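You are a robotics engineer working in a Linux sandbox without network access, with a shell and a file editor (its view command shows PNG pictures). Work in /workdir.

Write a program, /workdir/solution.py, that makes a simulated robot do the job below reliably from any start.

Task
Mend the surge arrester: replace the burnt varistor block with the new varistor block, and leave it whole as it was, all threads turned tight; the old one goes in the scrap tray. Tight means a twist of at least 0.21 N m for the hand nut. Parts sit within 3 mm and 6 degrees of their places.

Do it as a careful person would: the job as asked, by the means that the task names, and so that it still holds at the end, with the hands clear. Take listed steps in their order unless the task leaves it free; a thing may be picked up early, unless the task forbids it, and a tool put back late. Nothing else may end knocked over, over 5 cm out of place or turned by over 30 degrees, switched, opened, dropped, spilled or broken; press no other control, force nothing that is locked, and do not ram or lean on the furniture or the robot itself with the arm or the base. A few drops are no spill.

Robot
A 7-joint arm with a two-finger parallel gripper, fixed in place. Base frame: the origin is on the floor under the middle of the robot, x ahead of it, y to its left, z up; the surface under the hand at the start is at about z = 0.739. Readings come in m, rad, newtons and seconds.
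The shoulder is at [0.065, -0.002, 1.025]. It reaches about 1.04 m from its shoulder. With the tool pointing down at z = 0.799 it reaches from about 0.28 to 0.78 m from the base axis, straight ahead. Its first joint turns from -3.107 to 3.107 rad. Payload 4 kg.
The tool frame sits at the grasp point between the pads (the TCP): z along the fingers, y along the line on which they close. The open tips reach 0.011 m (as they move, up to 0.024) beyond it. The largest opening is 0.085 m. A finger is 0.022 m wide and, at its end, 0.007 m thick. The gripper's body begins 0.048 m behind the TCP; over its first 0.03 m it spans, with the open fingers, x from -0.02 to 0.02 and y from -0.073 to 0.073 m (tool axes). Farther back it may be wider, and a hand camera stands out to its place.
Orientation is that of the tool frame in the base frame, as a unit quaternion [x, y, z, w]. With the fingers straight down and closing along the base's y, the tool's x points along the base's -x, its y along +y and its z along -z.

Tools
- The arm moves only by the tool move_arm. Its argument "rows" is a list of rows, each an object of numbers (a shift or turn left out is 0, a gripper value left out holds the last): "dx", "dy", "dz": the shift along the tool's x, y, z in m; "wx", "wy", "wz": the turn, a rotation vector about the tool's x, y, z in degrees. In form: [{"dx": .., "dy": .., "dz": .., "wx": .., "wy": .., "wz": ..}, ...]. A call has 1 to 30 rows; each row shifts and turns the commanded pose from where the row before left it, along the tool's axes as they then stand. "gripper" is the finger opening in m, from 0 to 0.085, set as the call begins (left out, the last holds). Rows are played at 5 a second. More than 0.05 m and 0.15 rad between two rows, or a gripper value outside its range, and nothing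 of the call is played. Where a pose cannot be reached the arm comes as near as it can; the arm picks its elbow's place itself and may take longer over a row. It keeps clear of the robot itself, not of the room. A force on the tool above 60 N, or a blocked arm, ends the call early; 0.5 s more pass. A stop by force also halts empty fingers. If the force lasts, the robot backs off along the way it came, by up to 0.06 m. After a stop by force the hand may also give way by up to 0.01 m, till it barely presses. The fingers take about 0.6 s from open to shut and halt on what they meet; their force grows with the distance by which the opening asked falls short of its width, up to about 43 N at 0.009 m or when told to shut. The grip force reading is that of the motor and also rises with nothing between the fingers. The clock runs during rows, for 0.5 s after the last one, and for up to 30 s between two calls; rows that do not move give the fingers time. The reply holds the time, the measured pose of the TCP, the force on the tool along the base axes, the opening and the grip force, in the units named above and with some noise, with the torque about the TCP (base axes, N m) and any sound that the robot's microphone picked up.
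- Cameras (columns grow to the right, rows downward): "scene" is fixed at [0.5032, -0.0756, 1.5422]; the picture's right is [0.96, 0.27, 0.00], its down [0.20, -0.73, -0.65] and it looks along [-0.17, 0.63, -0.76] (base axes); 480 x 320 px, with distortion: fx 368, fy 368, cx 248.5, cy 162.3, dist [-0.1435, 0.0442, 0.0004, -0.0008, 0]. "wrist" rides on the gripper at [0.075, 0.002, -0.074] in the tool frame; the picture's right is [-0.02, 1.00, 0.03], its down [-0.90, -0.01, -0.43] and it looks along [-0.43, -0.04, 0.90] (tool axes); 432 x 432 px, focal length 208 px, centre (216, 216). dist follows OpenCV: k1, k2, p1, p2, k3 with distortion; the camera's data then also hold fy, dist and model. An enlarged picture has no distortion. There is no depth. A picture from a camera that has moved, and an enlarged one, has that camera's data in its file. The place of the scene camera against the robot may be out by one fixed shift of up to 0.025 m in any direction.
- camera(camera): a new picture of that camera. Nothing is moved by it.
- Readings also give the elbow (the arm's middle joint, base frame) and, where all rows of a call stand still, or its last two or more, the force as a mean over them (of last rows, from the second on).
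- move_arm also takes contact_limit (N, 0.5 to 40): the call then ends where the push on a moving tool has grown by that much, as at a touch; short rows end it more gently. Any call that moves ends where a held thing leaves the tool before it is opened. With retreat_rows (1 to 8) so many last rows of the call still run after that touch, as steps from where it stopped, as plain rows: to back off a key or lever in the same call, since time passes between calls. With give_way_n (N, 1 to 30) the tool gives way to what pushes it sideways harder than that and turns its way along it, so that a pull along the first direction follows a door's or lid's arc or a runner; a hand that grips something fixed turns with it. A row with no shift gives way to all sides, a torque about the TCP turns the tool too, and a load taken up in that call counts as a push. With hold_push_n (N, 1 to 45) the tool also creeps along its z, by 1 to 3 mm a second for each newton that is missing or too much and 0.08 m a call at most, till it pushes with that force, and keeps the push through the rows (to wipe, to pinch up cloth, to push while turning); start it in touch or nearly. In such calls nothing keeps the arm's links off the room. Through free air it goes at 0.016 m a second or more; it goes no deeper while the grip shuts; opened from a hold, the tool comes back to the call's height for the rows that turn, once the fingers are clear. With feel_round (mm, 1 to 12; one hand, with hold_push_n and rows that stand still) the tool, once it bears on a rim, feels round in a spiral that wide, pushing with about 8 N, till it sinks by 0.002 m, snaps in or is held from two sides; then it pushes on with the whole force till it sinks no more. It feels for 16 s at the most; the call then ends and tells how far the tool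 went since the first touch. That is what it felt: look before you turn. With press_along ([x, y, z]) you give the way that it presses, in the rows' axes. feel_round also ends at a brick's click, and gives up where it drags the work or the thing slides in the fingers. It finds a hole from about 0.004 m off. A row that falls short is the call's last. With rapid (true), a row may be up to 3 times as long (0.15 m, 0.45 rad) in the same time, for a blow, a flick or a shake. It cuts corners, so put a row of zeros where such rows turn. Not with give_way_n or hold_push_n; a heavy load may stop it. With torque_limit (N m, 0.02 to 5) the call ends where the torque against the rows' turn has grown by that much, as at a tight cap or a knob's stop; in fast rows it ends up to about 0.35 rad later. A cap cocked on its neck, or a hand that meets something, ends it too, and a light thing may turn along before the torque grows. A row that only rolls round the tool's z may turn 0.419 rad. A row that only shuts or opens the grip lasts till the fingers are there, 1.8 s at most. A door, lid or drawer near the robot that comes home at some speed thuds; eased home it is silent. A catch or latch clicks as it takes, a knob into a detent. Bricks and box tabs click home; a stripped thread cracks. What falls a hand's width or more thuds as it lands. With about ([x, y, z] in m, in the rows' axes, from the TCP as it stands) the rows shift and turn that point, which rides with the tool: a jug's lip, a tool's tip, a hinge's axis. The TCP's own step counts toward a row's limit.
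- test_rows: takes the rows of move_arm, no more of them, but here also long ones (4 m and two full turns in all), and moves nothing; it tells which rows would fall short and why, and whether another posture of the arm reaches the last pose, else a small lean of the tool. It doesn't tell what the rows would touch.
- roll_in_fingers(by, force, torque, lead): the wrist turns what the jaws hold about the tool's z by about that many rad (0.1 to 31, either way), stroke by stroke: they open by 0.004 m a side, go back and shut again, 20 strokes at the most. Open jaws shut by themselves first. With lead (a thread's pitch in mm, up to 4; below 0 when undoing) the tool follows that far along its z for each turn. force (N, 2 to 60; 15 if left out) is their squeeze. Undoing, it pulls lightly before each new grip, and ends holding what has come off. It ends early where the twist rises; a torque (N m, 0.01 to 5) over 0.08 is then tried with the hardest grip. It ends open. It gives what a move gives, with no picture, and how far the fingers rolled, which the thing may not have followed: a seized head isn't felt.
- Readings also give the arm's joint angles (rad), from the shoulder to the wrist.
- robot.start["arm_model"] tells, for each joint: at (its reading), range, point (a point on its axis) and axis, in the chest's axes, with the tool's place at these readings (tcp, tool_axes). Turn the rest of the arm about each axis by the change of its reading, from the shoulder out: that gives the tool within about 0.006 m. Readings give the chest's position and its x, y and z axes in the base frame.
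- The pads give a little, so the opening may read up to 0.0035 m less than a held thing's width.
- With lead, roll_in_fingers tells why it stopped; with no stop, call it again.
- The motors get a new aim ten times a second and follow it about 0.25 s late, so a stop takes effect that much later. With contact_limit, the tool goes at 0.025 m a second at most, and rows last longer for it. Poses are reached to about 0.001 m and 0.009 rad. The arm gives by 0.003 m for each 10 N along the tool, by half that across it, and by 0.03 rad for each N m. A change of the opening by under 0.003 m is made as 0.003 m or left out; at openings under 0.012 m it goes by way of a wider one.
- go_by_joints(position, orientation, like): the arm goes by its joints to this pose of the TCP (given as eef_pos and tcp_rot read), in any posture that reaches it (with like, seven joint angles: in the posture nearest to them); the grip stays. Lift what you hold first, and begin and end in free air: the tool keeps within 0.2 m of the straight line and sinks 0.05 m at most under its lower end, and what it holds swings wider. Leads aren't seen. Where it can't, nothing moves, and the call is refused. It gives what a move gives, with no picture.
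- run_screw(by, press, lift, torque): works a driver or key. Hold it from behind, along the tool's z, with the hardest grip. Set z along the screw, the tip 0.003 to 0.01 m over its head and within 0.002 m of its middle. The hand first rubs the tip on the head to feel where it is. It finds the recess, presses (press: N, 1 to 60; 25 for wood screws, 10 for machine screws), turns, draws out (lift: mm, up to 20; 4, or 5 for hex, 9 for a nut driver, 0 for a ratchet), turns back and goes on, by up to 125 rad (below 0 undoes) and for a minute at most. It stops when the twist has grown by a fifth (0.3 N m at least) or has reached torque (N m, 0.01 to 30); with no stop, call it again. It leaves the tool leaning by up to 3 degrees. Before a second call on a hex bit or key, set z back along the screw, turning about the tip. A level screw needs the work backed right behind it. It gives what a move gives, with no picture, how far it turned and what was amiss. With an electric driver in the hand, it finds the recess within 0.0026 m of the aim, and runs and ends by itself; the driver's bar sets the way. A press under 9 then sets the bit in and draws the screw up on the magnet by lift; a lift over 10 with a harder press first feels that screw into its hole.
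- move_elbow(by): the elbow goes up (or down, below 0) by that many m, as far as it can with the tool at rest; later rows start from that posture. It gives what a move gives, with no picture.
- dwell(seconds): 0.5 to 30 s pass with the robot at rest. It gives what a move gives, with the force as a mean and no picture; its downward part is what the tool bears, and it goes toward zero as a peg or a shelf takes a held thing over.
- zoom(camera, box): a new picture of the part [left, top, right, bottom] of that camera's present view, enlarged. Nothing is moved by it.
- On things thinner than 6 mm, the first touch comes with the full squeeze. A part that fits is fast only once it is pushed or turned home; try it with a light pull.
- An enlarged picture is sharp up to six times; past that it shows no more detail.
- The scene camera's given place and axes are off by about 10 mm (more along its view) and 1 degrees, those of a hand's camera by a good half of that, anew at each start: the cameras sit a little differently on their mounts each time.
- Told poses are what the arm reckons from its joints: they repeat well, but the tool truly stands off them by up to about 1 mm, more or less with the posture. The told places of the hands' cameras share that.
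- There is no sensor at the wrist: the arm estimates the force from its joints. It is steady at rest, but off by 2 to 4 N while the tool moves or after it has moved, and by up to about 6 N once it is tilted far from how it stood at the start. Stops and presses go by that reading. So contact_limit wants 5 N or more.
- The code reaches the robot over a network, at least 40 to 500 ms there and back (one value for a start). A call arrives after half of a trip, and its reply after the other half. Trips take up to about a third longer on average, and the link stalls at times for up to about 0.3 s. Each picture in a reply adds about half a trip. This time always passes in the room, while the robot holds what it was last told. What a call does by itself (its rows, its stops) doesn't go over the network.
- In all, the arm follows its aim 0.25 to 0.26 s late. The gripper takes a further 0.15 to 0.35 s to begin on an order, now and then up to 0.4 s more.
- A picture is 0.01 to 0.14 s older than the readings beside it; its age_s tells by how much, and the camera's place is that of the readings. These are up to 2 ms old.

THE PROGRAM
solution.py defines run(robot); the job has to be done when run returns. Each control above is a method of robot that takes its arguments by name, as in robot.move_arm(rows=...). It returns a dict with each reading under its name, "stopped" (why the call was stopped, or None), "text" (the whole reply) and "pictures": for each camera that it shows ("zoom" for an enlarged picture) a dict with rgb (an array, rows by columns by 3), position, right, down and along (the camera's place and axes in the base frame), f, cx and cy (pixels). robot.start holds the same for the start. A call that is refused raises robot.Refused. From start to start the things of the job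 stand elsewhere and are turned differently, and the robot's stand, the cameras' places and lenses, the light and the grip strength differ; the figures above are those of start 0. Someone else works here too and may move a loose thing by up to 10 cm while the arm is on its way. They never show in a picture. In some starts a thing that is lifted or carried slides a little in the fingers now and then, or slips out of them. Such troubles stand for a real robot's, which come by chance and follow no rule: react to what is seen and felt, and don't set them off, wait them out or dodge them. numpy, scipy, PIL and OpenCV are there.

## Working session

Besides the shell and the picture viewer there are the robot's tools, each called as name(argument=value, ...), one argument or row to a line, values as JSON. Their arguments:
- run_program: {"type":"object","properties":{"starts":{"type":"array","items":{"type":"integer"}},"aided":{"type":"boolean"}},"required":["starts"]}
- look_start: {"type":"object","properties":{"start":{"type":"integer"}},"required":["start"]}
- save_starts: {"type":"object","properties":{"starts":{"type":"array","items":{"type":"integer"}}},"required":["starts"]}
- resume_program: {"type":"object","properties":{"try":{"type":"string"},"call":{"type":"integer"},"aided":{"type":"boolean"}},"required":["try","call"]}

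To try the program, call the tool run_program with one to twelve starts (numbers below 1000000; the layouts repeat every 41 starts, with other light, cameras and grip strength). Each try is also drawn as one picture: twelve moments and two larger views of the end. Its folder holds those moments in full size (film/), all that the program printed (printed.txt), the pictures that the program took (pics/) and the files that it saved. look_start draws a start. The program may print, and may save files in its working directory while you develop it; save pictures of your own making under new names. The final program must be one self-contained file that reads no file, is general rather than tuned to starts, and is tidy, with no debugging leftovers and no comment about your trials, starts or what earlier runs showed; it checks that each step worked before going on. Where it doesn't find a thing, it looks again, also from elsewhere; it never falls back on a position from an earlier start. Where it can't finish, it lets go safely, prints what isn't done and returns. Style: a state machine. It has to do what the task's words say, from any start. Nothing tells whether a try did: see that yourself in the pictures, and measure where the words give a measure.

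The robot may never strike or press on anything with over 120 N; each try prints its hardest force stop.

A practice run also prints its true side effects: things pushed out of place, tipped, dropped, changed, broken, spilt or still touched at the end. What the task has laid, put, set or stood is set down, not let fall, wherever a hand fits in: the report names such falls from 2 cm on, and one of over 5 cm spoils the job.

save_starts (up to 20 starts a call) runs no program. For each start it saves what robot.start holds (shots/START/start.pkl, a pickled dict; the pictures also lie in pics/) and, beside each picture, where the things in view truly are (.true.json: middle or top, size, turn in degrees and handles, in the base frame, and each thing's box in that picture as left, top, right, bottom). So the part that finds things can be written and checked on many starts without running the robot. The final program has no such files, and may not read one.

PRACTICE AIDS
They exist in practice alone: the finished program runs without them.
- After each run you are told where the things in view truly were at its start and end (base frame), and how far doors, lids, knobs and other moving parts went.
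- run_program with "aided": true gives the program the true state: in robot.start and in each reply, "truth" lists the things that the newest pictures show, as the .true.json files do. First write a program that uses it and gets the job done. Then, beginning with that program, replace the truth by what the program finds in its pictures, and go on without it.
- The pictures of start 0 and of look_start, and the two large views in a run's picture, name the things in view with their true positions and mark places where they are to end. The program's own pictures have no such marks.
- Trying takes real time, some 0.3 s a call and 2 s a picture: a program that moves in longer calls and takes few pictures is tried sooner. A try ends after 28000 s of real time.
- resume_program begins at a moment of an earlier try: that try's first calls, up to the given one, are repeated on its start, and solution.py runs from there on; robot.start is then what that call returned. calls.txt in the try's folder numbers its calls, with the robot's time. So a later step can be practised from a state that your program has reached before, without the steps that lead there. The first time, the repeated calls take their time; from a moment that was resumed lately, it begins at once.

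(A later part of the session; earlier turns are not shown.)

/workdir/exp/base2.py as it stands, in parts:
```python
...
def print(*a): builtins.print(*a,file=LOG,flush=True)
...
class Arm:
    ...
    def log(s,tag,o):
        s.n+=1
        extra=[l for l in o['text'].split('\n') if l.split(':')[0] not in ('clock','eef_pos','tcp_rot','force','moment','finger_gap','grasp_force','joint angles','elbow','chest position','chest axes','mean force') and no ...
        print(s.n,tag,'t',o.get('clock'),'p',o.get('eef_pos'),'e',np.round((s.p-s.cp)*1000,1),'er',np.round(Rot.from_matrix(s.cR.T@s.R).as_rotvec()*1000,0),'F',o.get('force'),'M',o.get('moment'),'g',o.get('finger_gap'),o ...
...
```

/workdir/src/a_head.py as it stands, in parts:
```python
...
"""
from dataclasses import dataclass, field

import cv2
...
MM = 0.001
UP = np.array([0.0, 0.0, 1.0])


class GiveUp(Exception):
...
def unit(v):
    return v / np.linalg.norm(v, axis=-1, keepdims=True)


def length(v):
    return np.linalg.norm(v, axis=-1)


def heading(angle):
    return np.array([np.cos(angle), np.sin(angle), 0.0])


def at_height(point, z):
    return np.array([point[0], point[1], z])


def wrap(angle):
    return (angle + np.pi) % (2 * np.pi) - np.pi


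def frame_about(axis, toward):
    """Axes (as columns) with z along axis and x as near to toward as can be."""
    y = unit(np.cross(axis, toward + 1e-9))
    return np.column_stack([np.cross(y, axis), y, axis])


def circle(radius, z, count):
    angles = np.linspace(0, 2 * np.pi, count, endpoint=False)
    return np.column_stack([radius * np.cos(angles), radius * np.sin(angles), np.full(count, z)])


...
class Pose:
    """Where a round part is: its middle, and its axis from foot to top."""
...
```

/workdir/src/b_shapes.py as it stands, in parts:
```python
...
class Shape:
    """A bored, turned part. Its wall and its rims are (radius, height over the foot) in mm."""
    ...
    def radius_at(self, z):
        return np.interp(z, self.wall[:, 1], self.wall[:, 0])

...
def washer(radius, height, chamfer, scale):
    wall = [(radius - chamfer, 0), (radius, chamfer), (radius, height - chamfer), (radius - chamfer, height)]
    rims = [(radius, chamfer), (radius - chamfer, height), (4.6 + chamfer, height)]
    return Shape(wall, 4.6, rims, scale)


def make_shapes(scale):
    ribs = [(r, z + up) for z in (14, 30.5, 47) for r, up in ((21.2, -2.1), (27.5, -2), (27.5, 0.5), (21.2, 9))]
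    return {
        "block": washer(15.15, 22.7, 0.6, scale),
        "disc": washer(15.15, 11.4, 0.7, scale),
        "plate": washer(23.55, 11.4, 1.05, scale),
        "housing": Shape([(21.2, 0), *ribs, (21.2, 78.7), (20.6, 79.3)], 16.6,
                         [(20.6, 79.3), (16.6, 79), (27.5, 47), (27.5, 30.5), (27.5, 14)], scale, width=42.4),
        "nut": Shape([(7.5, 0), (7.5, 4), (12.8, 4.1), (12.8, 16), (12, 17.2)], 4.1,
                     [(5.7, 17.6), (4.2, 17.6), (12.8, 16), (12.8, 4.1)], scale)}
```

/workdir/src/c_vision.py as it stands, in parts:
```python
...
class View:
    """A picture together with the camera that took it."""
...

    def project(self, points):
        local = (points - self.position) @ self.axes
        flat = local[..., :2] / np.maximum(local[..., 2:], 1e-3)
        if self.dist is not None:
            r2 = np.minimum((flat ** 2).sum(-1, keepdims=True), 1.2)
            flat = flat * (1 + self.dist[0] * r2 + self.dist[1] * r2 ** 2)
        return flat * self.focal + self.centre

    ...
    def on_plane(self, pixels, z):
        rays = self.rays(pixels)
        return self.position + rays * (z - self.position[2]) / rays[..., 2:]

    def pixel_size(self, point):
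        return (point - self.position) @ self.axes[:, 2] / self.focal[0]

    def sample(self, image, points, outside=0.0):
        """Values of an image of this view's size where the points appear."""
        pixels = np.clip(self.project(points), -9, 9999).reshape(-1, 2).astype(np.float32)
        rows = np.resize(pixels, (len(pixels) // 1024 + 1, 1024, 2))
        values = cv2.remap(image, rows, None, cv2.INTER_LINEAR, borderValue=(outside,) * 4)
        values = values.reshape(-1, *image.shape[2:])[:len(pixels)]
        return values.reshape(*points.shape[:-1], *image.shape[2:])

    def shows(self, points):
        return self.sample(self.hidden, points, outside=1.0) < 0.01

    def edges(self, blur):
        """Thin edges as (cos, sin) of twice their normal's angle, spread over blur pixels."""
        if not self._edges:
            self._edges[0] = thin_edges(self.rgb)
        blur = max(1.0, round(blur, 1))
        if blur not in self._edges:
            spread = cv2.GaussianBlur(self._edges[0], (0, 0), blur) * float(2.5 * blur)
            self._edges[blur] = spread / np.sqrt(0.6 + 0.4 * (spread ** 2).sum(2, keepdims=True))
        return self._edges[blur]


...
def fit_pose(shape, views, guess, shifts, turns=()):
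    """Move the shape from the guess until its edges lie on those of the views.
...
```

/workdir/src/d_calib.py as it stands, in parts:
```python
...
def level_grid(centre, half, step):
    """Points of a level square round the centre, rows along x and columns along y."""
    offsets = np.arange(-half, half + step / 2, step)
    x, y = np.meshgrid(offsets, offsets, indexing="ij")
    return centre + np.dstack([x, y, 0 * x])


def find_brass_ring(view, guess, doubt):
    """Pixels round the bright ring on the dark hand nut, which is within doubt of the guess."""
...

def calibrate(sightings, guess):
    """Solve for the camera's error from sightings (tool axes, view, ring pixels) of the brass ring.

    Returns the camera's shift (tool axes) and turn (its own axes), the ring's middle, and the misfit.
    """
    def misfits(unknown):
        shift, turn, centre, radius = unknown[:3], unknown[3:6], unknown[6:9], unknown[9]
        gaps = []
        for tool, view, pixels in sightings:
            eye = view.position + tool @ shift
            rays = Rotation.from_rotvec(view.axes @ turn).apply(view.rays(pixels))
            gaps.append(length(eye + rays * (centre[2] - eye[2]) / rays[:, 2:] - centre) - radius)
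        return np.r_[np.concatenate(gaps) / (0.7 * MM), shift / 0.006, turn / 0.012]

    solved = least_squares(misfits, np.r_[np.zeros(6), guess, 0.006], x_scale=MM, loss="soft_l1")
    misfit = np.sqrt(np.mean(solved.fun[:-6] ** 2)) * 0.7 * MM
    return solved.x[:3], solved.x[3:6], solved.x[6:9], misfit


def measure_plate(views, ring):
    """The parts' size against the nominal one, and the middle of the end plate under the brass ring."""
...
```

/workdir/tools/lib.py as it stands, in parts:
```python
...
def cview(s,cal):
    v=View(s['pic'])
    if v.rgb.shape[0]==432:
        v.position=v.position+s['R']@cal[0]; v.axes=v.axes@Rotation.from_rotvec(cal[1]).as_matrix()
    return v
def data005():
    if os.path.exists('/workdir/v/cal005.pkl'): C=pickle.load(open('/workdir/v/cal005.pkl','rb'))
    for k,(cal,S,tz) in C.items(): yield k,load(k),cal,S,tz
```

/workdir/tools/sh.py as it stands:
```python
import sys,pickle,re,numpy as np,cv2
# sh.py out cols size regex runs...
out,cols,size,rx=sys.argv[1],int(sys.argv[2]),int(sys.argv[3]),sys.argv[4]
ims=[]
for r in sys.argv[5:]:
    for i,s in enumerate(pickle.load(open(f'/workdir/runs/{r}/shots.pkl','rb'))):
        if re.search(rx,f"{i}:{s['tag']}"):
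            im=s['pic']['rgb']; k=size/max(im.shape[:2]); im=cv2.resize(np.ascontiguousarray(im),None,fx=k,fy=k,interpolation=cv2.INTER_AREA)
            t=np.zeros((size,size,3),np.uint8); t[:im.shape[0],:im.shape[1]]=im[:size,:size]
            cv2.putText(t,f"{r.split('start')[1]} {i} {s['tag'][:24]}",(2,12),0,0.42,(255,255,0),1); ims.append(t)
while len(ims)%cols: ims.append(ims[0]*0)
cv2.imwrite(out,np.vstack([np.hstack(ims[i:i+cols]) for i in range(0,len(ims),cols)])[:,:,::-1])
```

```bash
cd /workdir && python - <<'E'
import re
s=open('src/b_shapes.py').read()
i=s.index('        "nut": Shape('); j=s.index('scale)}')
s=s[:i]+'''        "nut": Shape([(7.5, 0), (7.5, 4), (13, 4.1), (13.6, 5), (13.6, 15.7), (12.25, 17.2)], 4.05,
                     [(5.68, 17.3), (4.05, 17.3), (12.25, 17.2), (13.6, 15.7), (13.6, 4.5), (7.5, 0)], '''+s[j:]
s=s.replace("rims = [(radius, chamfer), (radius - chamfer, height), (4.6 + chamfer, height)]","rims = [(r - chamfer, z) for r in (radius, 4.6 + 2 * chamfer) for z in (0, height)]")
open('src/b_shapes.py','w').write(s)
E
cat > tools/t2.py <<'E'
exec(open('/workdir/tools/lib.py').read())
K={'varistor block':'block','burnt varistor block':'block','pressure disc':'disc','end plate':'plate','porcelain housing':'housing','hand nut':'nut'}
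R={};ims=[];C={};CO={}
def tint(rgb): l=np.log(rgb+8); return np.stack([l.mean(-1),l[...,0]-l[...,1],l[...,1]-l[...,2]],-1)
for k,shots,cal,S,tz in data005():
    vs=[cview(s,cal) for s in shots if s['tag']=='cal'][1:]
    sc,S2,c=measure_plate(vs,cal[2]); tz2=c[2]-0.1143*S2
    print(k,'S %.3f fit %.4f %.2f'%(S,S2,sc),'table err %.1f'%((tz2-tz)*1000),flush=True)
    C[k]=(cal,S2,tz2)
    SH=make_shapes(S2)
    for s in shots:
        w,_,name=s['tag'].partition(' ')
        if w not in('held','table'): continue
        c=[t for t in s['truth'] if t['name']==name]
        if not c: continue
        t=min(c,key=lambda t:length(np.array(t['centre'])-s['p']))
        if t['tilt']>1 or length((t['centre']-s['p'])[:2])>0.01: continue
        v=cview(s,cal); sh=SH[K[name]]
        p,sc=fit_pose(sh,[v],Pose(np.array(t['centre'])),np.eye(3)*0.003,[s['R'][:,1]*0.05] if w=='held' else [])
        R.setdefault((w,name),[]).append([*((p.centre-t['centre']-(cal[2]-[*[x for x in shots[0]['truth'] if x['name']=='hand nut'][0]['centre'][:2],cal[2][2]-tz2+tz]))@s['R']*1000),np.degrees(p.axis@s['R'][:,0]),sc])
        if w=='table':
            T=tint(v.rgb); ref=np.nanmedian(v.sample(T,at_height(p.centre,tz)+circle(0.045,0,40),np.nan),0)
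            f=np.median(v.sample(T,p.centre+circle((sh.bore+sh.wall[-1,0])/2,sh.height/2,20)),0)-ref
            an=np.linspace(-1,1,9); d=np.c_[np.cos(an),np.sin(an),0*an]@frame_about(UP,v.position-p.centre).T
            z=sh.height/2-0.006; wl=np.median(v.sample(T,p.centre+d*sh.radius_at(z)+z*UP),0)-ref
            CO.setdefault(name,[]).append([*f,*wl])
pickle.dump(C,open('/workdir/v/cal005.pkl','wb'))
for D in R,CO:
  for k,v in D.items(): v=np.array(v); print(k,len(v),'mean',v.mean(0),'sd',v.std(0),'min',v.min(0),'max',v.max(0))
E
cp v/cal005.pkl v/cal005true.pkl; time python tools/t2.py
```

```text
004_start0 S 1.000 fit 0.9950 0.41 table err 1.4
004_start1 S 1.033 fit 1.0325 0.35 table err 0.8
005_start2 S 1.017 fit 1.0100 0.36 table err 1.5
005_start3 S 0.975 fit 0.9725 0.37 table err 0.7
005_start4 S 1.033 fit 1.0350 0.38 table err 0.6
005_start5 S 1.108 fit 1.1075 0.38 table err 1.2
005_start6 S 1.067 fit 1.0600 0.40 table err 1.4
005_start7 S 1.083 fit 1.0825 0.36 table err 1.3
005_start8 S 1.092 fit 1.0850 0.35 table err 0.4
005_start9 S 0.983 fit 0.9800 0.42 table err 1.0
005_start10 S 1.000 fit 0.9975 0.37 table err 1.3
005_start11 S 0.992 fit 0.9900 0.37 table err 0.7
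005_start12 S 0.992 fit 0.9875 0.39 table err 0.9
005_start13 S 1.092 fit 1.0925 0.41 table err 0.0
('held', 'hand nut') 42 mean [-1.18  0.08  1.28  1.03  0.63] sd [0.83 0.36 0.68 0.79 0.03] min [-2.86 -0.53 -0.05 -0.51  0.55] max [0.74 0.79 3.04 2.49 0.68]
('held', 'end plate') 48 mean [-0.33 -0.04  0.38 -0.41  0.74] sd [0.5  0.39 0.49 0.31 0.06] min [-1.16 -0.91 -0.62 -1.19  0.58] max [0.92 0.69 1.3  0.12 0.84]
('held', 'porcelain housing') 47 mean [-0.15 -0.01  0.2  -0.26  0.55] sd [0.46 0.46 0.44 0.31 0.05] min [-1.02 -0.91 -0.75 -1.37  0.47] max [0.92 1.   1.13 0.17 0.64]
('held', 'pressure disc') 48 mean [-0.02  0.02  0.24  0.02  0.8 ] sd [0.52 0.4  0.44 0.62 0.08] min [-1.04 -0.68 -0.62 -2.56  0.63] max [1.02 1.1  1.1  0.77 0.96]
('held', 'burnt varistor block') 24 mean [-0.32  0.01  0.54  0.82  0.7 ] sd [0.79 0.53 0.36 0.53 0.08] min [-2.4  -0.64 -0.09 -0.11  0.48] max [1.31 1.86 1.3  1.94 0.83]
('held', 'varistor block') 55 mean [-0.23  0.05  0.46 -0.12  0.8 ] sd [0.62 0.37 0.45 0.34 0.04] min [-2.09 -0.78 -0.75 -0.76  0.7 ] max [0.97 0.73 1.57 0.82 0.87]
('table', 'varistor block') 20 mean [ 0.06 -0.    0.09 -0.02  0.77] sd [0.52 0.41 0.57 0.22 0.04] min [-1.22 -0.79 -0.8  -0.81  0.69] max [1.05 0.92 1.38 0.22 0.86]
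('table', 'pressure disc') 13 mean [ 0.09 -0.08 -0.29 -0.07  0.81] sd [0.47 0.26 1.07 0.38 0.1 ] min [-0.92 -0.55 -2.47 -1.26  0.49] max [0.78 0.27 1.67 0.32 0.89]
('table', 'end plate') 10 mean [-0.17 -0.02  0.38 -0.04  0.64] sd [0.43 0.24 0.58 0.33 0.07] min [-0.91 -0.36 -0.58 -0.76  0.53] max [0.56 0.49 1.73 0.34 0.75]
('table', 'hand nut') 10 mean [-0.05  0.29  0.43  0.13  0.57] sd [0.55 0.47 0.82 0.14 0.02] min [-0.98 -0.39 -0.98 -0.12  0.53] max [0.64 1.14 2.36 0.34 0.59]
('table', 'porcelain housing') 9 mean [-0.27  0.04 -0.   -0.06  0.62] sd [0.42 0.36 0.43 0.35 0.04] min [-1.16 -0.76 -0.81 -0.97  0.56] max [0.29 0.56 0.53 0.24 0.69]
varistor block 20 mean [ 0.18  0.01  0.   -0.38 -0.24  0.1 ] sd [0.12 0.01 0.02 0.11 0.03 0.03] min [-0.02 -0.01 -0.05 -0.62 -0.3   0.04] max [ 0.39  0.04  0.04 -0.22 -0.18  0.17]
pressure disc 13 mean [-0.08  0.17  0.69 -0.59  0.18  0.52] sd [0.4  0.11 0.1  0.12 0.02 0.09] min [-0.75 -0.09  0.49 -0.8   0.14  0.39] max [ 0.41  0.31  0.86 -0.39  0.23  0.72]
end plate 10 mean [ 0.19  0.02  0.01 -0.18 -0.01  0.  ] sd [0.1  0.01 0.02 0.12 0.01 0.02] min [ 0.02 -0.   -0.03 -0.46 -0.03 -0.03] max [ 0.32  0.03  0.05 -0.03  0.01  0.04]
hand nut 10 mean [-1.01  0.02 -0.01 -1.13 -0.01  0.01] sd [0.1  0.01 0.02 0.13 0.01 0.02] min [-1.23  0.   -0.05 -1.4  -0.02 -0.04] max [-0.89  0.04  0.02 -0.99  0.01  0.04]
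porcelain housing 9 mean [-0.41  0.39  0.16 -0.19  0.09  0.02] sd [0.18 0.07 0.07 0.18 0.08 0.02] min [-0.6   0.2   0.08 -0.37 -0.13 -0.02] max [-0.1   0.45  0.33  0.17  0.16  0.06]
real	1m10.718s
user	1m11.310s
sys	0m1.275s
```

```bash
cd /workdir && cat > src/f_arm.py <<'E'
# ---------------------------------------------------------------- the arm and its hand

SHOULDER = np.array([0.06, 0.0, 1.025])
UPPER_ARM, FOREARM, HAND = 0.4208, 0.3143, 0.3095
WIDEST = 0.085
PAD_HALF_WIDTH = 0.011


def azimuth(point):
    return np.arctan2(point[1] - SHOULDER[1], point[0] - SHOULDER[0])


def fingertip(gap):
    """How far beyond the TCP the fingers end at this opening."""
    return np.sqrt(0.057 ** 2 - (gap / 2 - 0.005) ** 2) - 0.032


@dataclass(frozen=True, eq=False)
class Tool:
    """A pose of the TCP whose fingers close on a level line; they lean by tilt toward the heading yaw."""
    position: np.ndarray
    yaw: float
    tilt: float = 0.0

    @classmethod
    def at(cls, point, offset, yaw, tilt=0.0):
        """The pose that has the point at this offset in its axes."""
        return cls(point - cls(point, yaw, tilt).axes @ offset, yaw, tilt)

    @cached_property
    def axes(self):
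        return Rotation.from_euler("ZY", [self.yaw, -self.tilt]).as_matrix() * [-1, 1, -1]

    @property
    def wrist(self):
        return self.position - HAND * self.axes[:, 2] - SHOULDER

    def shifted(self, by):
        return Tool(self.position + by, self.yaw, self.tilt)

    def no_lower_than(self, z):
        return self.shifted(UP * max(0.0, z - self.position[2]))

    def within_reach(self):
        spare = np.sqrt(0.715 ** 2 - self.wrist[2] ** 2) - length(self.wrist[:2])
        return self.shifted(unit(self.wrist * LEVEL) * min(spare, 0.0))

    def unwound(self):
        """The same pose, its yaw counted so that the last joint turns to it without passing its stop."""
        middle = azimuth(self.position) - np.pi
        return Tool(self.position, middle + wrap(self.yaw - middle), self.tilt)

    def way_to(self, goal, step=0.04):
        shift, turn = goal.position - self.position, np.array([goal.yaw - self.yaw, goal.tilt - self.tilt])
        count = int(max(length(shift) / step, length(turn) / 0.12)) + 1
        return [Tool(self.position + shift * share, *(turn * share + [self.yaw, self.tilt]))
                for share in np.arange(1, count + 1) / count]

    def strain(self):
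        """Near zero for a pose that is easy on the arm, infinite for one beyond it."""
        reach, out = length(self.wrist), unit(self.wrist * LEVEL)
        if not 0.28 < reach < 0.731:
            return np.inf
        slope = np.arcsin(self.wrist[2] / reach) - np.arccos(
            (FOREARM ** 2 + reach ** 2 - UPPER_ARM ** 2) / (2 * FOREARM * reach))
        forearm = out * np.cos(slope) + UP * np.sin(slope)
        x, y, z = self.axes.T
        hinge = np.cross(forearm, z)
        twist, bend = angle_between(hinge, np.cross(UP, out)), angle_between(forearm, z)
        roll = abs(np.arctan2(hinge @ x, -hinge @ y))
        if twist > 1.8 or not 0.15 < bend < 1.9 or roll > 2.85:
            return np.inf
        beyond_ease = [(reach - 0.69) / 0.015, (twist - 1.1) / 0.5, (0.5 - bend) / 0.25, (roll - 2.3) / 0.4]
        return (np.maximum(beyond_ease, 0) ** 2).sum()


class Arm:
    """Moves the robot and keeps its latest readings."""

    def __init__(self, robot):
        self.robot = robot
        self.read(robot.start)

    def read(self, reply):
        self.position = np.array(reply["eef_pos"])
        self.axes = Rotation.from_quat(reply["tcp_rot"]).as_matrix()
        self.gap = reply["finger_gap"]
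        about = azimuth(self.position) - np.pi + reply["joint angles"][6]
        yaw = about + wrap(np.arctan2(-self.axes[0, 1], self.axes[1, 1]) - about)
        self.tool = Tool(self.position, yaw, np.arctan2(-self.axes[2, 0], -self.axes[2, 2]))

    def call(self, control, **arguments):
        reply = getattr(self.robot, control)(**arguments)
        self.read(reply)
        if "left the tool" in reply["text"]:
            raise Slipped
        return reply

    def follow(self, way, **options):
        """Go through the poses and come to rest. Tells whether the last one was reached."""
        rows, position, axes = [], self.position, self.axes
        for pose in [*way, way[-1]]:
            shift = (pose.position - position) @ axes
            turn = np.degrees(Rotation.from_matrix(axes.T @ pose.axes).as_rotvec())
            rows.append(dict(zip(("dx", "dy", "dz", "wx", "wy", "wz"), map(float, [*shift, *turn]))))
            position, axes = pose.position, pose.axes
        for first in range(0, len(rows), 30):
            reply = self.call("move_arm", rows=rows[first:first + 30], **options)
            if reply["stopped"] or "out of reach" in reply["text"]:
                return False
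        return True

    def move(self, goal, step=0.04, **options):
        """A straight move, turning the short way."""
        goal = Tool(goal.position, self.tool.yaw + wrap(goal.yaw - self.tool.yaw), goal.tilt)
        return self.follow(self.tool.way_to(goal, step), **options)

    def settle(self, goal):
        for _ in range(4):
            self.move(goal, step=0.01)
            if length((goal.position - self.position) * LEVEL) < 0.4 * MM:
                break

    def feel_down(self, goal, force=7):
        """Go to the goal or until something is touched. Returns the height that is left."""
        self.move(goal, step=4 * MM, contact_limit=force)
        return self.position[2] - goal.position[2]

    def grip(self, gap):
        self.call("move_arm", rows=[{"dx": 0.0}], gripper=float(np.clip(gap, 0, WIDEST)))

    def swing_to(self, goal):
        """Go by the joints to a pose high in free air, ending with the elbow up."""
        turn = azimuth(goal.position)
        like = [turn, 0.4, 0.0, 1.3, 0.0, 1.4, goal.unwound().yaw - turn + np.pi]
        try:
            self.call("go_by_joints", position=goal.position.tolist(), like=[float(angle) for angle in like],
                      orientation=Rotation.from_matrix(goal.axes).as_quat().tolist())
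        except self.robot.Refused:
            self.follow(self.tool.way_to(goal.unwound()))


class Hand:
    """The gripper's bulk, and the camera that rides on it."""

    def __init__(self, arm):
        self.arm = arm
        self.shift, self.turn = np.zeros(3), np.zeros(3)
        self.lens = View(arm.robot.camera(camera="wrist")["pictures"]["wrist"])
        self.lens.position = (self.lens.position - arm.position) @ arm.axes
        self.lens.axes = arm.axes.T @ self.lens.axes

    def correct(self, shift, turn):
        self.shift, self.turn = shift, turn
        self.lens.correct(shift, turn)

    def boxes(self, gap):
        """The hand as boxes, each with its ranges along the tool's x, y and z: first the fingers and the palm."""
        pad, tip, (x, y, z) = gap / 2 / MM, fingertip(gap) / MM, self.lens.position / MM
        finger = np.array([[(-11, 11), (pad, pad + 7.5), (tip - 38, tip)],
                           [(-14, 14), (pad, pad + 14), (tip - 40, tip - 16)],
                           [(-15, 15), (pad, pad + 30), (-48, tip - 38)]])
        rest = [[(-22, 22), (-70, 70), (-95, -46)],
                [(-38, 38), (-38, 38), (-250, -92)],
                [(-56, -30), (-20, 20), (-120, -80)],
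                [(x - 15, x + 23), (y - 22, y + 22), (-135, z - 2)],
                [(0, 85), (-47, 47), (-165, -135)],
                [(-50, 50), (-50, 50), (-360, -250)]]
        return np.concatenate([finger, finger * [[1], [-1], [1]], rest]) * MM

    def points(self, gap):
        return np.vstack([box_points(box) for box in self.boxes(gap)])

    def look(self, point=None, half=None):
        """The whole picture, or an enlarged one that reaches half to each side of the point."""
        if point is None:
            view = View(self.arm.robot.camera(camera="wrist")["pictures"]["wrist"])
        else:
            local, size = (point - self.arm.position) @ self.arm.axes, len(self.lens.rgb)
            reach = int(np.clip(half / self.lens.pixel_size(local), size / 12, size / 2))
            u, v = (int(pixel) for pixel in np.clip(self.lens.project(local), reach, size - reach))
            box = [u - reach, v - reach, u + reach, v + reach]
            view = View(self.arm.robot.zoom(camera="wrist", box=box)["pictures"]["zoom"])
        view.correct(self.arm.axes @ self.shift, self.turn)
        for box in self.boxes(self.arm.gap)[:7]:
            view.hide(self.arm.position + box_points(box) @ self.arm.axes.T)
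        return view


def box_points(ranges):
    """Points on the faces of a box."""
    ticks = [np.linspace(low, high, min(int(abs(high - low) / 0.02) * 2 + 3, 11)) for low, high in ranges]
    points = np.stack(np.meshgrid(*ticks), -1).reshape(-1, 3)
    return points[np.isclose(points[..., None], ranges).any((1, 2))]


E
python - <<'E'
s=open('/workdir/src/a_head.py').read()
s=s.replace("from dataclasses import dataclass, field\n","from collections import Counter\nfrom dataclasses import dataclass, field\nfrom enum import Enum, auto\nfrom functools import cached_property\n")
s=s.replace("UP = np.array([0.0, 0.0, 1.0])\n","UP = np.array([0.0, 0.0, 1.0])\nLEVEL = 1 - UP\n")
s=s.replace("def heading(",'''def angle_between(a, b):
    return np.arctan2(length(np.cross(a, b)), a @ b)


def heading(''')
open('/workdir/src/a_head.py','w').write(s)
s=open('/workdir/src/c_vision.py').read()
s=s.replace('''    def project(self, points):''','''    def correct(self, shift, turn):
        self.position = self.position + shift
        self.axes = self.axes @ Rotation.from_rotvec(turn).as_matrix()

    def project(self, points):''')
s=s.replace('''    def shows(self, points):''','''    def hide(self, points):
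        """Mark what lies behind the convex body that the points span."""
        points = points[(points - self.position) @ self.axes[:, 2] > 5 * MM]
        if len(points):
            cv2.fillConvexPoly(self.hidden, cv2.convexHull(self.project(points).astype(np.int32)), 1.0)

    def shows(self, points):''')
s=s.replace('''    def edges(self, blur):''','''    @cached_property
    def tints(self):
        """Each pixel's brightness, red over green, and green over blue, as logarithms."""
        red, green, blue = np.log(cv2.GaussianBlur(self.rgb, (0, 0), 0.7) + 8).transpose(2, 0, 1)
        return np.dstack([(red + green + blue) / 3, red - green, green - blue])

    def edges(self, blur):''')
open('/workdir/src/c_vision.py','w').write(s)
E
cat > src/e_finding.py <<'E'
# ---------------------------------------------------------------- finding things

def find_arrester(view, centre, half):
    """The foot of the closed arrester in a level square: a brown body on a white flange on a dark base."""
    places = level_grid(centre, half, 4 * MM).reshape(-1, 3)
    toward = np.arctan2(*(view.position - places).T[1::-1])

    def arc(radius, z, span):
        angles = toward[:, None] + np.linspace(-span, span, 9)
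        offsets = np.dstack([radius * np.cos(angles), radius * np.sin(angles), np.full_like(angles, z)])
        return np.sort(view.sample(view.tints, places[:, None] + offsets * MM), axis=1).T

    table, base, flange, body = arc(90, 0, 1.9), arc(46, 7, 1.9), arc(32, 14, 1.6), arc(23, 70, 0.8)
    cues = [flange[0, 2] - base[0, 5], 1.5 * (table[0, 4] - base[0, 5]),
            flange[0, 2] - body[0, 5], 3 * (body[1, 2] - flange[1, 4])]
    scores = np.prod(np.clip(cues, 0, 1.2), axis=0) ** 0.25 * view.shows(places)
    return places[scores.argmax()] if scores.max() > 0.45 else None


E
cat > src/k_repair.py <<'E'
# ---------------------------------------------------------------- the job

TABLE_HEIGHT = 0.739

# Where the brass ring is looked at from: yaw from the arm's heading, tilt, and the ring's place in the tool's axes.
RING_VIEWS = [(-1.57, 0.0, (0.06, 0.0, 0.065)), (-1.57, 0.0, (0.0, 0.0, 0.045)),
              (-1.57, 0.45, (0.0, 0.0, 0.05)), (-1.57, -0.45, (0.0, 0.0, 0.045)),
              (-3.1, 0.0, (0.0, 0.0, 0.035)), (-0.8, 0.0, (0.0, 0.0, 0.035)),
              (-0.8, 0.0, (0.04, 0.06, 0.07)), (-0.8, 0.0, (0.04, -0.06, 0.07)), (-0.8, 0.2, (0.0, 0.0, 0.16))]


def overlook(point):
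    """A pose high over the table from which the hand's camera sees all round the point."""
    return Tool.at(point, (0, 0, 0.4), azimuth(point) - 0.4, 0.17).within_reach()


class Repair:
    def __init__(self, robot):
        self.robot = robot
        self.arm = Arm(robot)
        self.hand = Hand(self.arm)
        self.sightings = self.arrester_sightings()

    def arrester_sightings(self):
        """Places where the hand's camera sees an arrester, looking first where the scene camera suggests."""
        scene = View(self.robot.camera(camera="scene")["pictures"]["scene"])
        aim = scene.on_plane(scene.centre, TABLE_HEIGHT)
        sweep = [at_height(SHOULDER + 0.58 * heading(azimuth(aim) + turn), TABLE_HEIGHT)
                 for turn in (0, 0.4, -0.4, 0.9, -0.9)]
        for point in [find_arrester(scene, aim, 0.4), *sweep]:
            if point is not None:
                self.arm.swing_to(overlook(point))
                foot = find_arrester(self.hand.look(), point, 0.3)
                if foot is not None:
                    yield foot

    def survey(self):
        self.arm.grip(WIDEST)
        self.foot = next(self.sightings, None)

    def measure(self):
        ring, sightings = self.foot + UP * 0.143, []
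        for turn, tilt, offset in RING_VIEWS:
            self.arm.move(Tool.at(ring, offset, azimuth(ring) + turn, tilt).within_reach())
            view = self.hand.look(ring, 0.04 if sightings else 0.05)
            pixels = find_brass_ring(view, ring, 0.03)
            print('ring', pixels is not None, ring)
            if pixels is not None:
                sightings.append((self.arm.axes, view, pixels))
                shift, turn, ring, misfit = calibrate(sightings, ring)
        self.hand.correct(shift, turn)
        for axes, view, _ in sightings:
            view.correct(axes @ shift, turn)
        support, scale, plate = measure_plate([view for _, view, _ in sightings], ring)
        self.foot = plate - UP * 114.3 * MM * scale
        self.scale = scale
        print('CAL', shift, turn, ring, misfit, support, scale, self.foot)

    def map(self):
        self.arm.move(overlook(self.foot))
        self.hand.look()
        self.hand.look(self.foot - 0.14 * heading(azimuth(self.foot) + 1.3), 0.22)


def run(robot):
    r = Repair(robot)
    r.survey(); r.measure(); r.map()
    pickle.dump((r.foot, r.scale), open('foot.pkl', 'wb'))
E
python - <<'E'
s=open('/workdir/src/d_calib.py').read()
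s=s.replace("shift / 0.006, turn / 0.012]","shift / 0.006, turn / 0.012, (radius - 0.006) / 0.0005]").replace("solved.fun[:-6]","solved.fun[:-7]")
s=s.replace("""    solved = least_squares(misfits, np.r_[np.zeros(6), guess, 0.006]""","""    _, view, pixels = sightings[0]
    guess = view.on_plane(pixels, height).mean(0)
    solved = least_squares(misfits, np.r_[np.zeros(6), guess, 0.006]""").replace("def calibrate(sightings, guess)","def calibrate(sightings, height)")
open('/workdir/src/d_calib.py','w').write(s)
s=open('/workdir/src/k_repair.py').read().replace("calibrate(sightings, ring)","calibrate(sightings, ring[2])")
open('/workdir/src/k_repair.py','w').write(s)
E
cat > tools/dev.py <<'E'


# ================================================================ development harness
import pickle, builtins, traceback, time
np.set_printoptions(precision=4, suppress=True, linewidth=220)
_LOG = open('log.txt', 'w'); _SHOTS = []; _G = dict(n=0, truth=None, state='', inject=None)
def print(*a): builtins.print(*a, file=_LOG, flush=True)
_SKIP = ('clock','eef_pos','tcp_rot','force','moment','finger_gap','grasp_force','joint angles','elbow','chest position','chest axes','mean force')
class _Proxy:
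    def __init__(s, r): s.r = r; s.start = r.start; s.Refused = r.Refused
    def __getattr__(s, name):
        def f(**k):
            try: o = getattr(s.r, name)(**k)
            except s.r.Refused as e: print('  REFUSED', name, e); raise
            _G['n'] += 1
            if name in ('camera', 'zoom'): _G['truth'] = o.get('truth'); return o
            extra = [l[:150] for l in o['text'].split('\n') if l.split(':')[0] not in _SKIP and not l.startswith(('joints allow', 'stopped'))]
            print(' ', _G['n'], name, len(k.get('rows', '')), {a: (round(b, 3) if isinstance(b, float) else b) for a, b in k.items() if a not in ('rows', 'position', 'orientation', 'like')} or '', 't', o.get('clock'), 'p', o.get('eef_pos'), 'F', o.get('force'), 'g', o.get('finger_gap'), 'q', np.round(o.get('joint angles', 0), 2).tolist(), (o['stopped'] or '')[:110], extra or '')
            return o
        return f
_look = Hand.look
def _look2(self, point=None, half=None):
    v = _look(self, point, half)
    _SHOTS.append(dict(tag=_G['state'], pic=dict(rgb=v.rgb.astype(np.uint8), position=v.position.copy(), right=v.axes[:, 0].copy(), down=v.axes[:, 1].copy(), along=v.axes[:, 2].copy(), f=v.focal[0], cx=v.centre[0] + .5, cy=v.centre[1] + .5), hidden=np.packbits(v.hidden > 0), p=self.arm.position, R=self.arm.axes, gap=self.arm.gap, truth=_G['truth'], point=point, half=half, n=_G['n']))
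    print(' ', _G['n'], 'pic', len(_SHOTS) - 1, half)
    return v
Hand.look = _look2
_run = run
def run(robot):
    t = time.process_time()
    try: _run(_Proxy(robot))
    except Exception: print('CRASH', traceback.format_exc()); builtins.print('CRASH')
    finally:
        pickle.dump(_SHOTS, open('shots.pkl', 'wb')); print('CPU', round(time.process_time() - t))
E
cat > tools/build.sh <<'E'
#!/bin/bash
# build.sh [extra files...]
cd /workdir; cat src/*.py "$@" > solution.py; python -m py_compile solution.py && wc -l solution.py
E
chmod +x tools/build.sh; tools/build.sh tools/dev.py; df -h /workdir | tail -1
```

```text
656 solution.py
/dev/vda        252G  2.2G   79G   3% /
```

run_program(
  starts=[0,1,3,5,7,8,9,11,12,14,16,18],
  aided=true,
)

```text
start 0: the program ran to its end; ended at 37 s after 26 calls; force stops 0; side effects: none; picture: runs/009_start0/film.png
truly, at the start (base frame, m): varistor block middle [0.408, 0.442, 0.751], turned -158.0 degrees; porcelain housing middle [0.331, 0.532, 0.807], turned -41.0 degrees; end plate middle [0.331, 0.532, 0.853], turned -41.0 degrees; hand nut middle [0.331, 0.532, 0.869], turned -28.0 degrees; scrap tray top [0.584, 0.378, 0.743], turned -34.0 degrees
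truly, at the end (base frame, m): varistor block middle [0.408, 0.442, 0.751], turned -158.0 degrees; porcelain housing middle [0.331, 0.532, 0.807], turned -41.0 degrees; end plate middle [0.331, 0.532, 0.853], turned -41.0 degrees; hand nut middle [0.331, 0.532, 0.869], turned -28.0 degrees; scrap tray top [0.584, 0.378, 0.743], turned -34.0 degrees; leaflet middle [0.416, 0.741, 0.882], turned -36.0 degrees

start 1: the program ran to its end; ended at 33 s after 26 calls; force stops 0; side effects: none; picture: runs/009_start1/film.png
truly, at the start (base frame, m): varistor block middle [0.349, 0.461, 0.75], turned -31.0 degrees; porcelain housing middle [0.286, 0.566, 0.809], turned -39.0 degrees; end plate middle [0.286, 0.566, 0.856], turned -39.0 degrees; hand nut middle [0.286, 0.566, 0.873], turned 115.0 degrees; scrap tray top [0.468, 0.342, 0.742], turned 170.0 degrees; scrap tray middle [0.468, 0.342, 0.753], turned 170.0 degrees; leaflet middle [0.367, 0.743, 0.861], turned -41.0 degrees
truly, at the end (base frame, m): varistor block middle [0.349, 0.461, 0.75], turned -31.0 degrees; porcelain housing middle [0.286, 0.566, 0.809], turned -39.0 degrees; end plate middle [0.286, 0.566, 0.856], turned -39.0 degrees; hand nut middle [0.286, 0.566, 0.873], turned 115.0 degrees; scrap tray top [0.468, 0.342, 0.742], turned 170.0 degrees; leaflet middle [0.367, 0.743, 0.861], turned -41.0 degrees

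start 3: the program ran to its end; ended at 38 s after 26 calls; force stops 0; side effects: none; picture: runs/009_start3/film.png
truly, at the start (base frame, m): varistor block middle [0.415, 0.647, 0.741], turned -39.0 degrees; porcelain housing middle [0.347, 0.6, 0.796], turned -41.0 degrees; end plate middle [0.347, 0.6, 0.841], turned -41.0 degrees; hand nut middle [0.347, 0.6, 0.855], turned -41.0 degrees; scrap tray top [0.513, 0.398, 0.734], turned -54.0 degrees
truly, at the end (base frame, m): varistor block middle [0.415, 0.647, 0.741], turned -39.0 degrees; porcelain housing middle [0.347, 0.6, 0.796], turned -41.0 degrees; end plate middle [0.347, 0.6, 0.841], turned -41.0 degrees; hand nut middle [0.347, 0.6, 0.855], turned -41.0 degrees; scrap tray top [0.513, 0.398, 0.734], turned -54.0 degrees; leaflet middle [0.539, 0.772, 0.869], turned -44.0 degrees

start 5: the program ran to its end; ended at 51 s after 26 calls; force stops 0; side effects: none; picture: runs/009_start5/film.png
truly, at the start (base frame, m): varistor block middle [0.632, -0.043, 0.762], turned -121.0 degrees; porcelain housing middle [0.63, 0.142, 0.825], turned -85.0 degrees; end plate middle [0.63, 0.142, 0.876], turned -85.0 degrees; hand nut middle [0.63, 0.142, 0.892], turned -85.0 degrees; scrap tray top [0.636, -0.187, 0.753], turned 11.0 degrees; scrap tray middle [0.636, -0.187, 0.764], turned 11.0 degrees
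truly, at the end (base frame, m): varistor block middle [0.632, -0.043, 0.762], turned -121.0 degrees; porcelain housing middle [0.63, 0.142, 0.825], turned -85.0 degrees; end plate middle [0.63, 0.142, 0.876], turned -85.0 degrees; hand nut middle [0.63, 0.142, 0.892], turned -85.0 degrees; scrap tray top [0.636, -0.187, 0.753], turned 11.0 degrees

start 7: the program ran to its end; ended at 33 s after 26 calls; force stops 0; side effects: none; picture: runs/009_start7/film.png
truly, at the start (base frame, m): varistor block middle [0.492, 0.307, 0.749], turned 0.0 degrees; porcelain housing middle [0.336, 0.505, 0.81], turned -40.0 degrees; end plate middle [0.336, 0.505, 0.86], turned -40.0 degrees; hand nut middle [0.336, 0.505, 0.876], turned -40.0 degrees; scrap tray top [0.316, 0.363, 0.74], turned -31.0 degrees
truly, at the end (base frame, m): varistor block middle [0.492, 0.307, 0.749], turned 0.0 degrees; porcelain housing middle [0.336, 0.505, 0.81], turned -40.0 degrees; end plate middle [0.336, 0.505, 0.86], turned -40.0 degrees; hand nut middle [0.336, 0.505, 0.876], turned -40.0 degrees; scrap tray top [0.316, 0.363, 0.74], turned -31.0 degrees; scrap tray middle [0.316, 0.363, 0.752], turned -31.0 degrees; leaflet middle [0.457, 0.719, 0.877], turned -37.0 degrees

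start 8: the program ran to its end; ended at 44 s after 26 calls; force stops 0; side effects: none; picture: runs/009_start8/film.png
truly, at the start (base frame, m): varistor block middle [0.542, -0.084, 0.757], turned 46.0 degrees; porcelain housing middle [0.642, 0.188, 0.819], turned -76.0 degrees; end plate middle [0.642, 0.188, 0.869], turned -76.0 degrees; hand nut middle [0.642, 0.188, 0.884], turned -76.0 degrees; scrap tray top [0.65, -0.032, 0.749], turned -77.0 degrees
truly, at the end (base frame, m): varistor block middle [0.542, -0.084, 0.757], turned 46.0 degrees; porcelain housing middle [0.642, 0.188, 0.819], turned -76.0 degrees; end plate middle [0.642, 0.188, 0.869], turned -76.0 degrees; hand nut middle [0.642, 0.188, 0.884], turned -76.0 degrees; scrap tray top [0.65, -0.032, 0.749], turned -77.0 degrees; leaflet middle [0.864, 0.269, 0.884], turned -75.0 degrees

start 9: the program ran to its end; ended at 32 s after 26 calls; force stops 0; side effects: none; picture: runs/009_start9/film.png
truly, at the start (base frame, m): varistor block middle [0.316, 0.496, 0.749], turned 144.0 degrees; porcelain housing middle [0.316, 0.639, 0.805], turned -42.0 degrees; end plate middle [0.316, 0.639, 0.85], turned -42.0 degrees; hand nut middle [0.316, 0.639, 0.865], turned 174.0 degrees; scrap tray top [0.397, 0.371, 0.742], turned 144.0 degrees
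truly, at the end (base frame, m): varistor block middle [0.316, 0.496, 0.749], turned 144.0 degrees; porcelain housing middle [0.316, 0.639, 0.805], turned -42.0 degrees; end plate middle [0.316, 0.639, 0.85], turned -42.0 degrees; hand nut middle [0.316, 0.639, 0.865], turned 174.0 degrees; scrap tray top [0.397, 0.371, 0.742], turned 144.0 degrees; leaflet middle [0.416, 0.867, 0.874], turned -37.0 degrees

start 11: the program ran to its end; ended at 45 s after 26 calls; force stops 0; side effects: none; picture: runs/009_start11/film.png
truly, at the start (base frame, m): varistor block middle [0.352, 0.248, 0.748], turned 34.0 degrees; porcelain housing middle [0.441, 0.354, 0.805], turned -55.0 degrees; end plate middle [0.441, 0.354, 0.85], turned -55.0 degrees; hand nut middle [0.441, 0.354, 0.865], turned 133.0 degrees; scrap tray top [0.572, 0.238, 0.741], turned -103.0 degrees
truly, at the end (base frame, m): varistor block middle [0.352, 0.248, 0.748], turned 34.0 degrees; porcelain housing middle [0.441, 0.354, 0.805], turned -55.0 degrees; end plate middle [0.441, 0.354, 0.85], turned -55.0 degrees; hand nut middle [0.441, 0.354, 0.865], turned 133.0 degrees; scrap tray top [0.572, 0.238, 0.741], turned -103.0 degrees; scrap tray middle [0.572, 0.238, 0.752], turned -103.0 degrees; leaflet middle [0.601, 0.561, 0.867], turned -51.0 degrees

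start 12: the program ran to its end; ended at 31 s after 26 calls; force stops 0; side effects: none; picture: runs/009_start12/film.png
truly, at the start (base frame, m): varistor block middle [0.607, -0.074, 0.744], turned -168.0 degrees; porcelain housing middle [0.664, 0.002, 0.8], turned -90.0 degrees; end plate middle [0.664, 0.002, 0.846], turned -90.0 degrees; hand nut middle [0.664, 0.002, 0.86], turned 42.0 degrees; scrap tray top [0.698, -0.261, 0.737], turned -87.0 degrees
truly, at the end (base frame, m): varistor block middle [0.607, -0.074, 0.744], turned -168.0 degrees; porcelain housing middle [0.664, 0.002, 0.8], turned -90.0 degrees; end plate middle [0.664, 0.002, 0.846], turned -90.0 degrees; hand nut middle [0.664, 0.002, 0.86], turned 42.0 degrees; scrap tray top [0.698, -0.261, 0.737], turned -87.0 degrees; leaflet middle [0.89, 0.075, 0.869], turned -96.0 degrees

start 14: the program ran to its end; ended at 43 s after 26 calls; force stops 0; side effects: none; picture: runs/009_start14/film.png
truly, at the start (base frame, m): varistor block middle [0.64, 0.457, 0.747], turned 115.0 degrees; porcelain housing middle [0.571, 0.399, 0.803], turned -58.0 degrees; end plate middle [0.571, 0.399, 0.849], turned -58.0 degrees; hand nut middle [0.571, 0.399, 0.863], turned -58.0 degrees; scrap tray top [0.559, 0.202, 0.739], turned 101.0 degrees; scrap tray middle [0.559, 0.202, 0.75], turned 101.0 degrees
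truly, at the end (base frame, m): varistor block middle [0.64, 0.457, 0.747], turned 115.0 degrees; porcelain housing middle [0.571, 0.399, 0.803], turned -58.0 degrees; end plate middle [0.571, 0.399, 0.849], turned -58.0 degrees; hand nut middle [0.571, 0.399, 0.863], turned -58.0 degrees; scrap tray top [0.559, 0.202, 0.739], turned 101.0 degrees; scrap tray middle [0.559, 0.202, 0.75], turned 101.0 degrees; leaflet middle [0.813, 0.487, 0.872], turned -54.0 degrees

start 16: the program ran to its end; ended at 45 s after 26 calls; force stops 0; side effects: none; picture: runs/009_start16/film.png
truly, at the start (base frame, m): varistor block middle [0.512, 0.184, 0.747], turned -160.0 degrees; porcelain housing middle [0.488, 0.48, 0.808], turned -56.0 degrees; end plate middle [0.488, 0.48, 0.858], turned -56.0 degrees; hand nut middle [0.488, 0.48, 0.874], turned 42.0 degrees; scrap tray top [0.612, 0.37, 0.739], turned -42.0 degrees
truly, at the end (base frame, m): varistor block middle [0.512, 0.184, 0.747], turned -160.0 degrees; porcelain housing middle [0.488, 0.48, 0.808], turned -56.0 degrees; end plate middle [0.488, 0.48, 0.858], turned -56.0 degrees; hand nut middle [0.488, 0.48, 0.874], turned 42.0 degrees; scrap tray top [0.612, 0.37, 0.739], turned -42.0 degrees; scrap tray middle [0.612, 0.37, 0.751], turned -42.0 degrees; leaflet middle [0.683, 0.641, 0.865], turned -59.0 degrees

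start 18: the program ran to its end; ended at 36 s after 27 calls; force stops 0; side effects: none; picture: runs/009_start18/film.png
truly, at the start (base frame, m): varistor block middle [0.139, 0.501, 0.745], turned 67.0 degrees; porcelain housing middle [0.018, 0.609, 0.802], turned -6.0 degrees; end plate middle [0.018, 0.609, 0.847], turned -6.0 degrees; hand nut middle [0.018, 0.609, 0.864], turned 88.0 degrees; scrap tray top [0.346, 0.585, 0.737], turned 18.0 degrees; scrap tray middle [0.346, 0.585, 0.748], turned 18.0 degrees
truly, at the end (base frame, m): varistor block middle [0.139, 0.501, 0.745], turned 67.0 degrees; porcelain housing middle [0.018, 0.609, 0.802], turned -6.0 degrees; end plate middle [0.018, 0.609, 0.847], turned -6.0 degrees; hand nut middle [0.018, 0.609, 0.864], turned 88.0 degrees; scrap tray top [0.346, 0.585, 0.737], turned 18.0 degrees; leaflet middle [0.074, 0.82, 0.87], turned -9.0 degrees
```

```bash
cd /workdir && grep -h -E "CAL|False|REFUSED|reach|CRASH" runs/009_*/log.txt | cut -c1-200; cat >> tools/lib.py <<'E'
def sview(s):
    v=View(s['pic']); v.hidden=np.unpackbits(s['hidden']).reshape(v.hidden.shape).astype(np.float32); return v
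def runs(n): return sorted([os.path.basename(d) for d in glob.glob(f'/workdir/runs/{n:03d}_*')],key=lambda d:int(d.split('start')[1].split('_')[0]))
E
python tools/sh.py v/a.png 4 400 '^9:' $(ls runs | grep 009_)
```

```text
CAL [ 0.0028 -0.0031 -0.0052] [-0.0007  0.0042  0.0005] [0.3306 0.5326 0.8776] 0.00011408072446991205 0.41865061307108253 0.9974999999999968 [0.3306 0.5326 0.74  ]
CAL [-0.0008  0.      0.0011] [-0.003  -0.0025 -0.0034] [0.2862 0.5664 0.8817] 0.00010983705496789124 0.3745230992632362 1.0274999999999963 [0.2862 0.5664 0.7392]
CAL [-0.0051 -0.0056  0.0048] [-0.0041  0.0032  0.0108] [0.4413 0.3536 0.8741] 0.0001251110295682689 0.3779803643211067 0.987499999999997 [0.4413 0.3536 0.7383]
CAL [-0.0028 -0.0003 -0.0046] [-0.0034  0.0092  0.0066] [0.664  0.0027 0.8703] 0.00017347395775555618 0.4031287118250593 0.9849999999999971 [0.664  0.0027 0.7348]
CAL [-0.0029 -0.0007 -0.0063] [-0.0001 -0.0003  0.0008] [0.5709 0.3995 0.8715] 0.00015309544185996508 0.4440725281926172 0.989999999999997 [0.5709 0.3995 0.7357]
CAL [-0.007  -0.0038  0.0016] [ 0.0009  0.0049 -0.0084] [0.4875 0.48   0.8826] 0.000108254619287118 0.41948650462126164 1.0774999999999952 [0.4875 0.48   0.7346]
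  REFUSED go_by_joints it found no way there; nothing moved
CAL [ 0.0036 -0.0017 -0.0073] [0.0051 0.0006 0.0025] [0.019  0.6089 0.8731] 0.00021654562401666642 0.35885540922647574 0.9949999999999969 [0.019  0.6089 0.7342]
CAL [0.0027 0.0032 0.0051] [ 0.001   0.0017 -0.0037] [0.347  0.5995 0.8643] 0.00012788667606171005 0.41723325593037114 0.9674999999999975 [0.347  0.5995 0.7316]
ring False [0.5995 0.1714 1.1279]
ring False [0.5995 0.1714 1.1279]
ring False [0.5995 0.1714 1.1279]
ring False [0.5995 0.1714 1.1279]
ring False [0.5995 0.1714 1.1279]
ring False [0.5995 0.1714 1.1279]
CAL [-0.0058  0.0008  0.0004] [0.0736 0.0308 0.1458] [0.6221 0.1607 1.0249] 0.0007985255665334963 0.09494081322957404 0.85 [0.6221 0.1607 0.907 ]
  24 move_arm 5  t 49.8 p [0.5135, 0.1439, 1.2896] F [0.3, 0.2, -1.3] g 0.0852 q [0.55, 0.43, 0.42, 0.52, -0.08, 2.04, 2.49]  ['out of reach, approached as far as the arm can: row 2 (row 2: joint 6 at
CAL [ 0.0144  0.0007 -0.0105] [-0.0034  0.0035 -0.0016] [0.3358 0.5042 0.8844] 0.00016145229033903233 0.369894331587359 1.0799999999999952 [0.3358 0.5042 0.7363]
CAL [-0.0024 -0.0054  0.008 ] [-0.0015 -0.0008 -0.0012] [0.6425 0.1879 0.8936] 0.00013646463556564096 0.419719218362343 1.0799999999999952 [0.6425 0.1879 0.7454]
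CAL [ 0.003  -0.0016 -0.0062] [-0.0008 -0.0112  0.0004] [0.3166 0.6385 0.874 ] 0.0001543526700970055 0.40876076726166877 0.9799999999999972 [0.3166 0.6385 0.7391]
```

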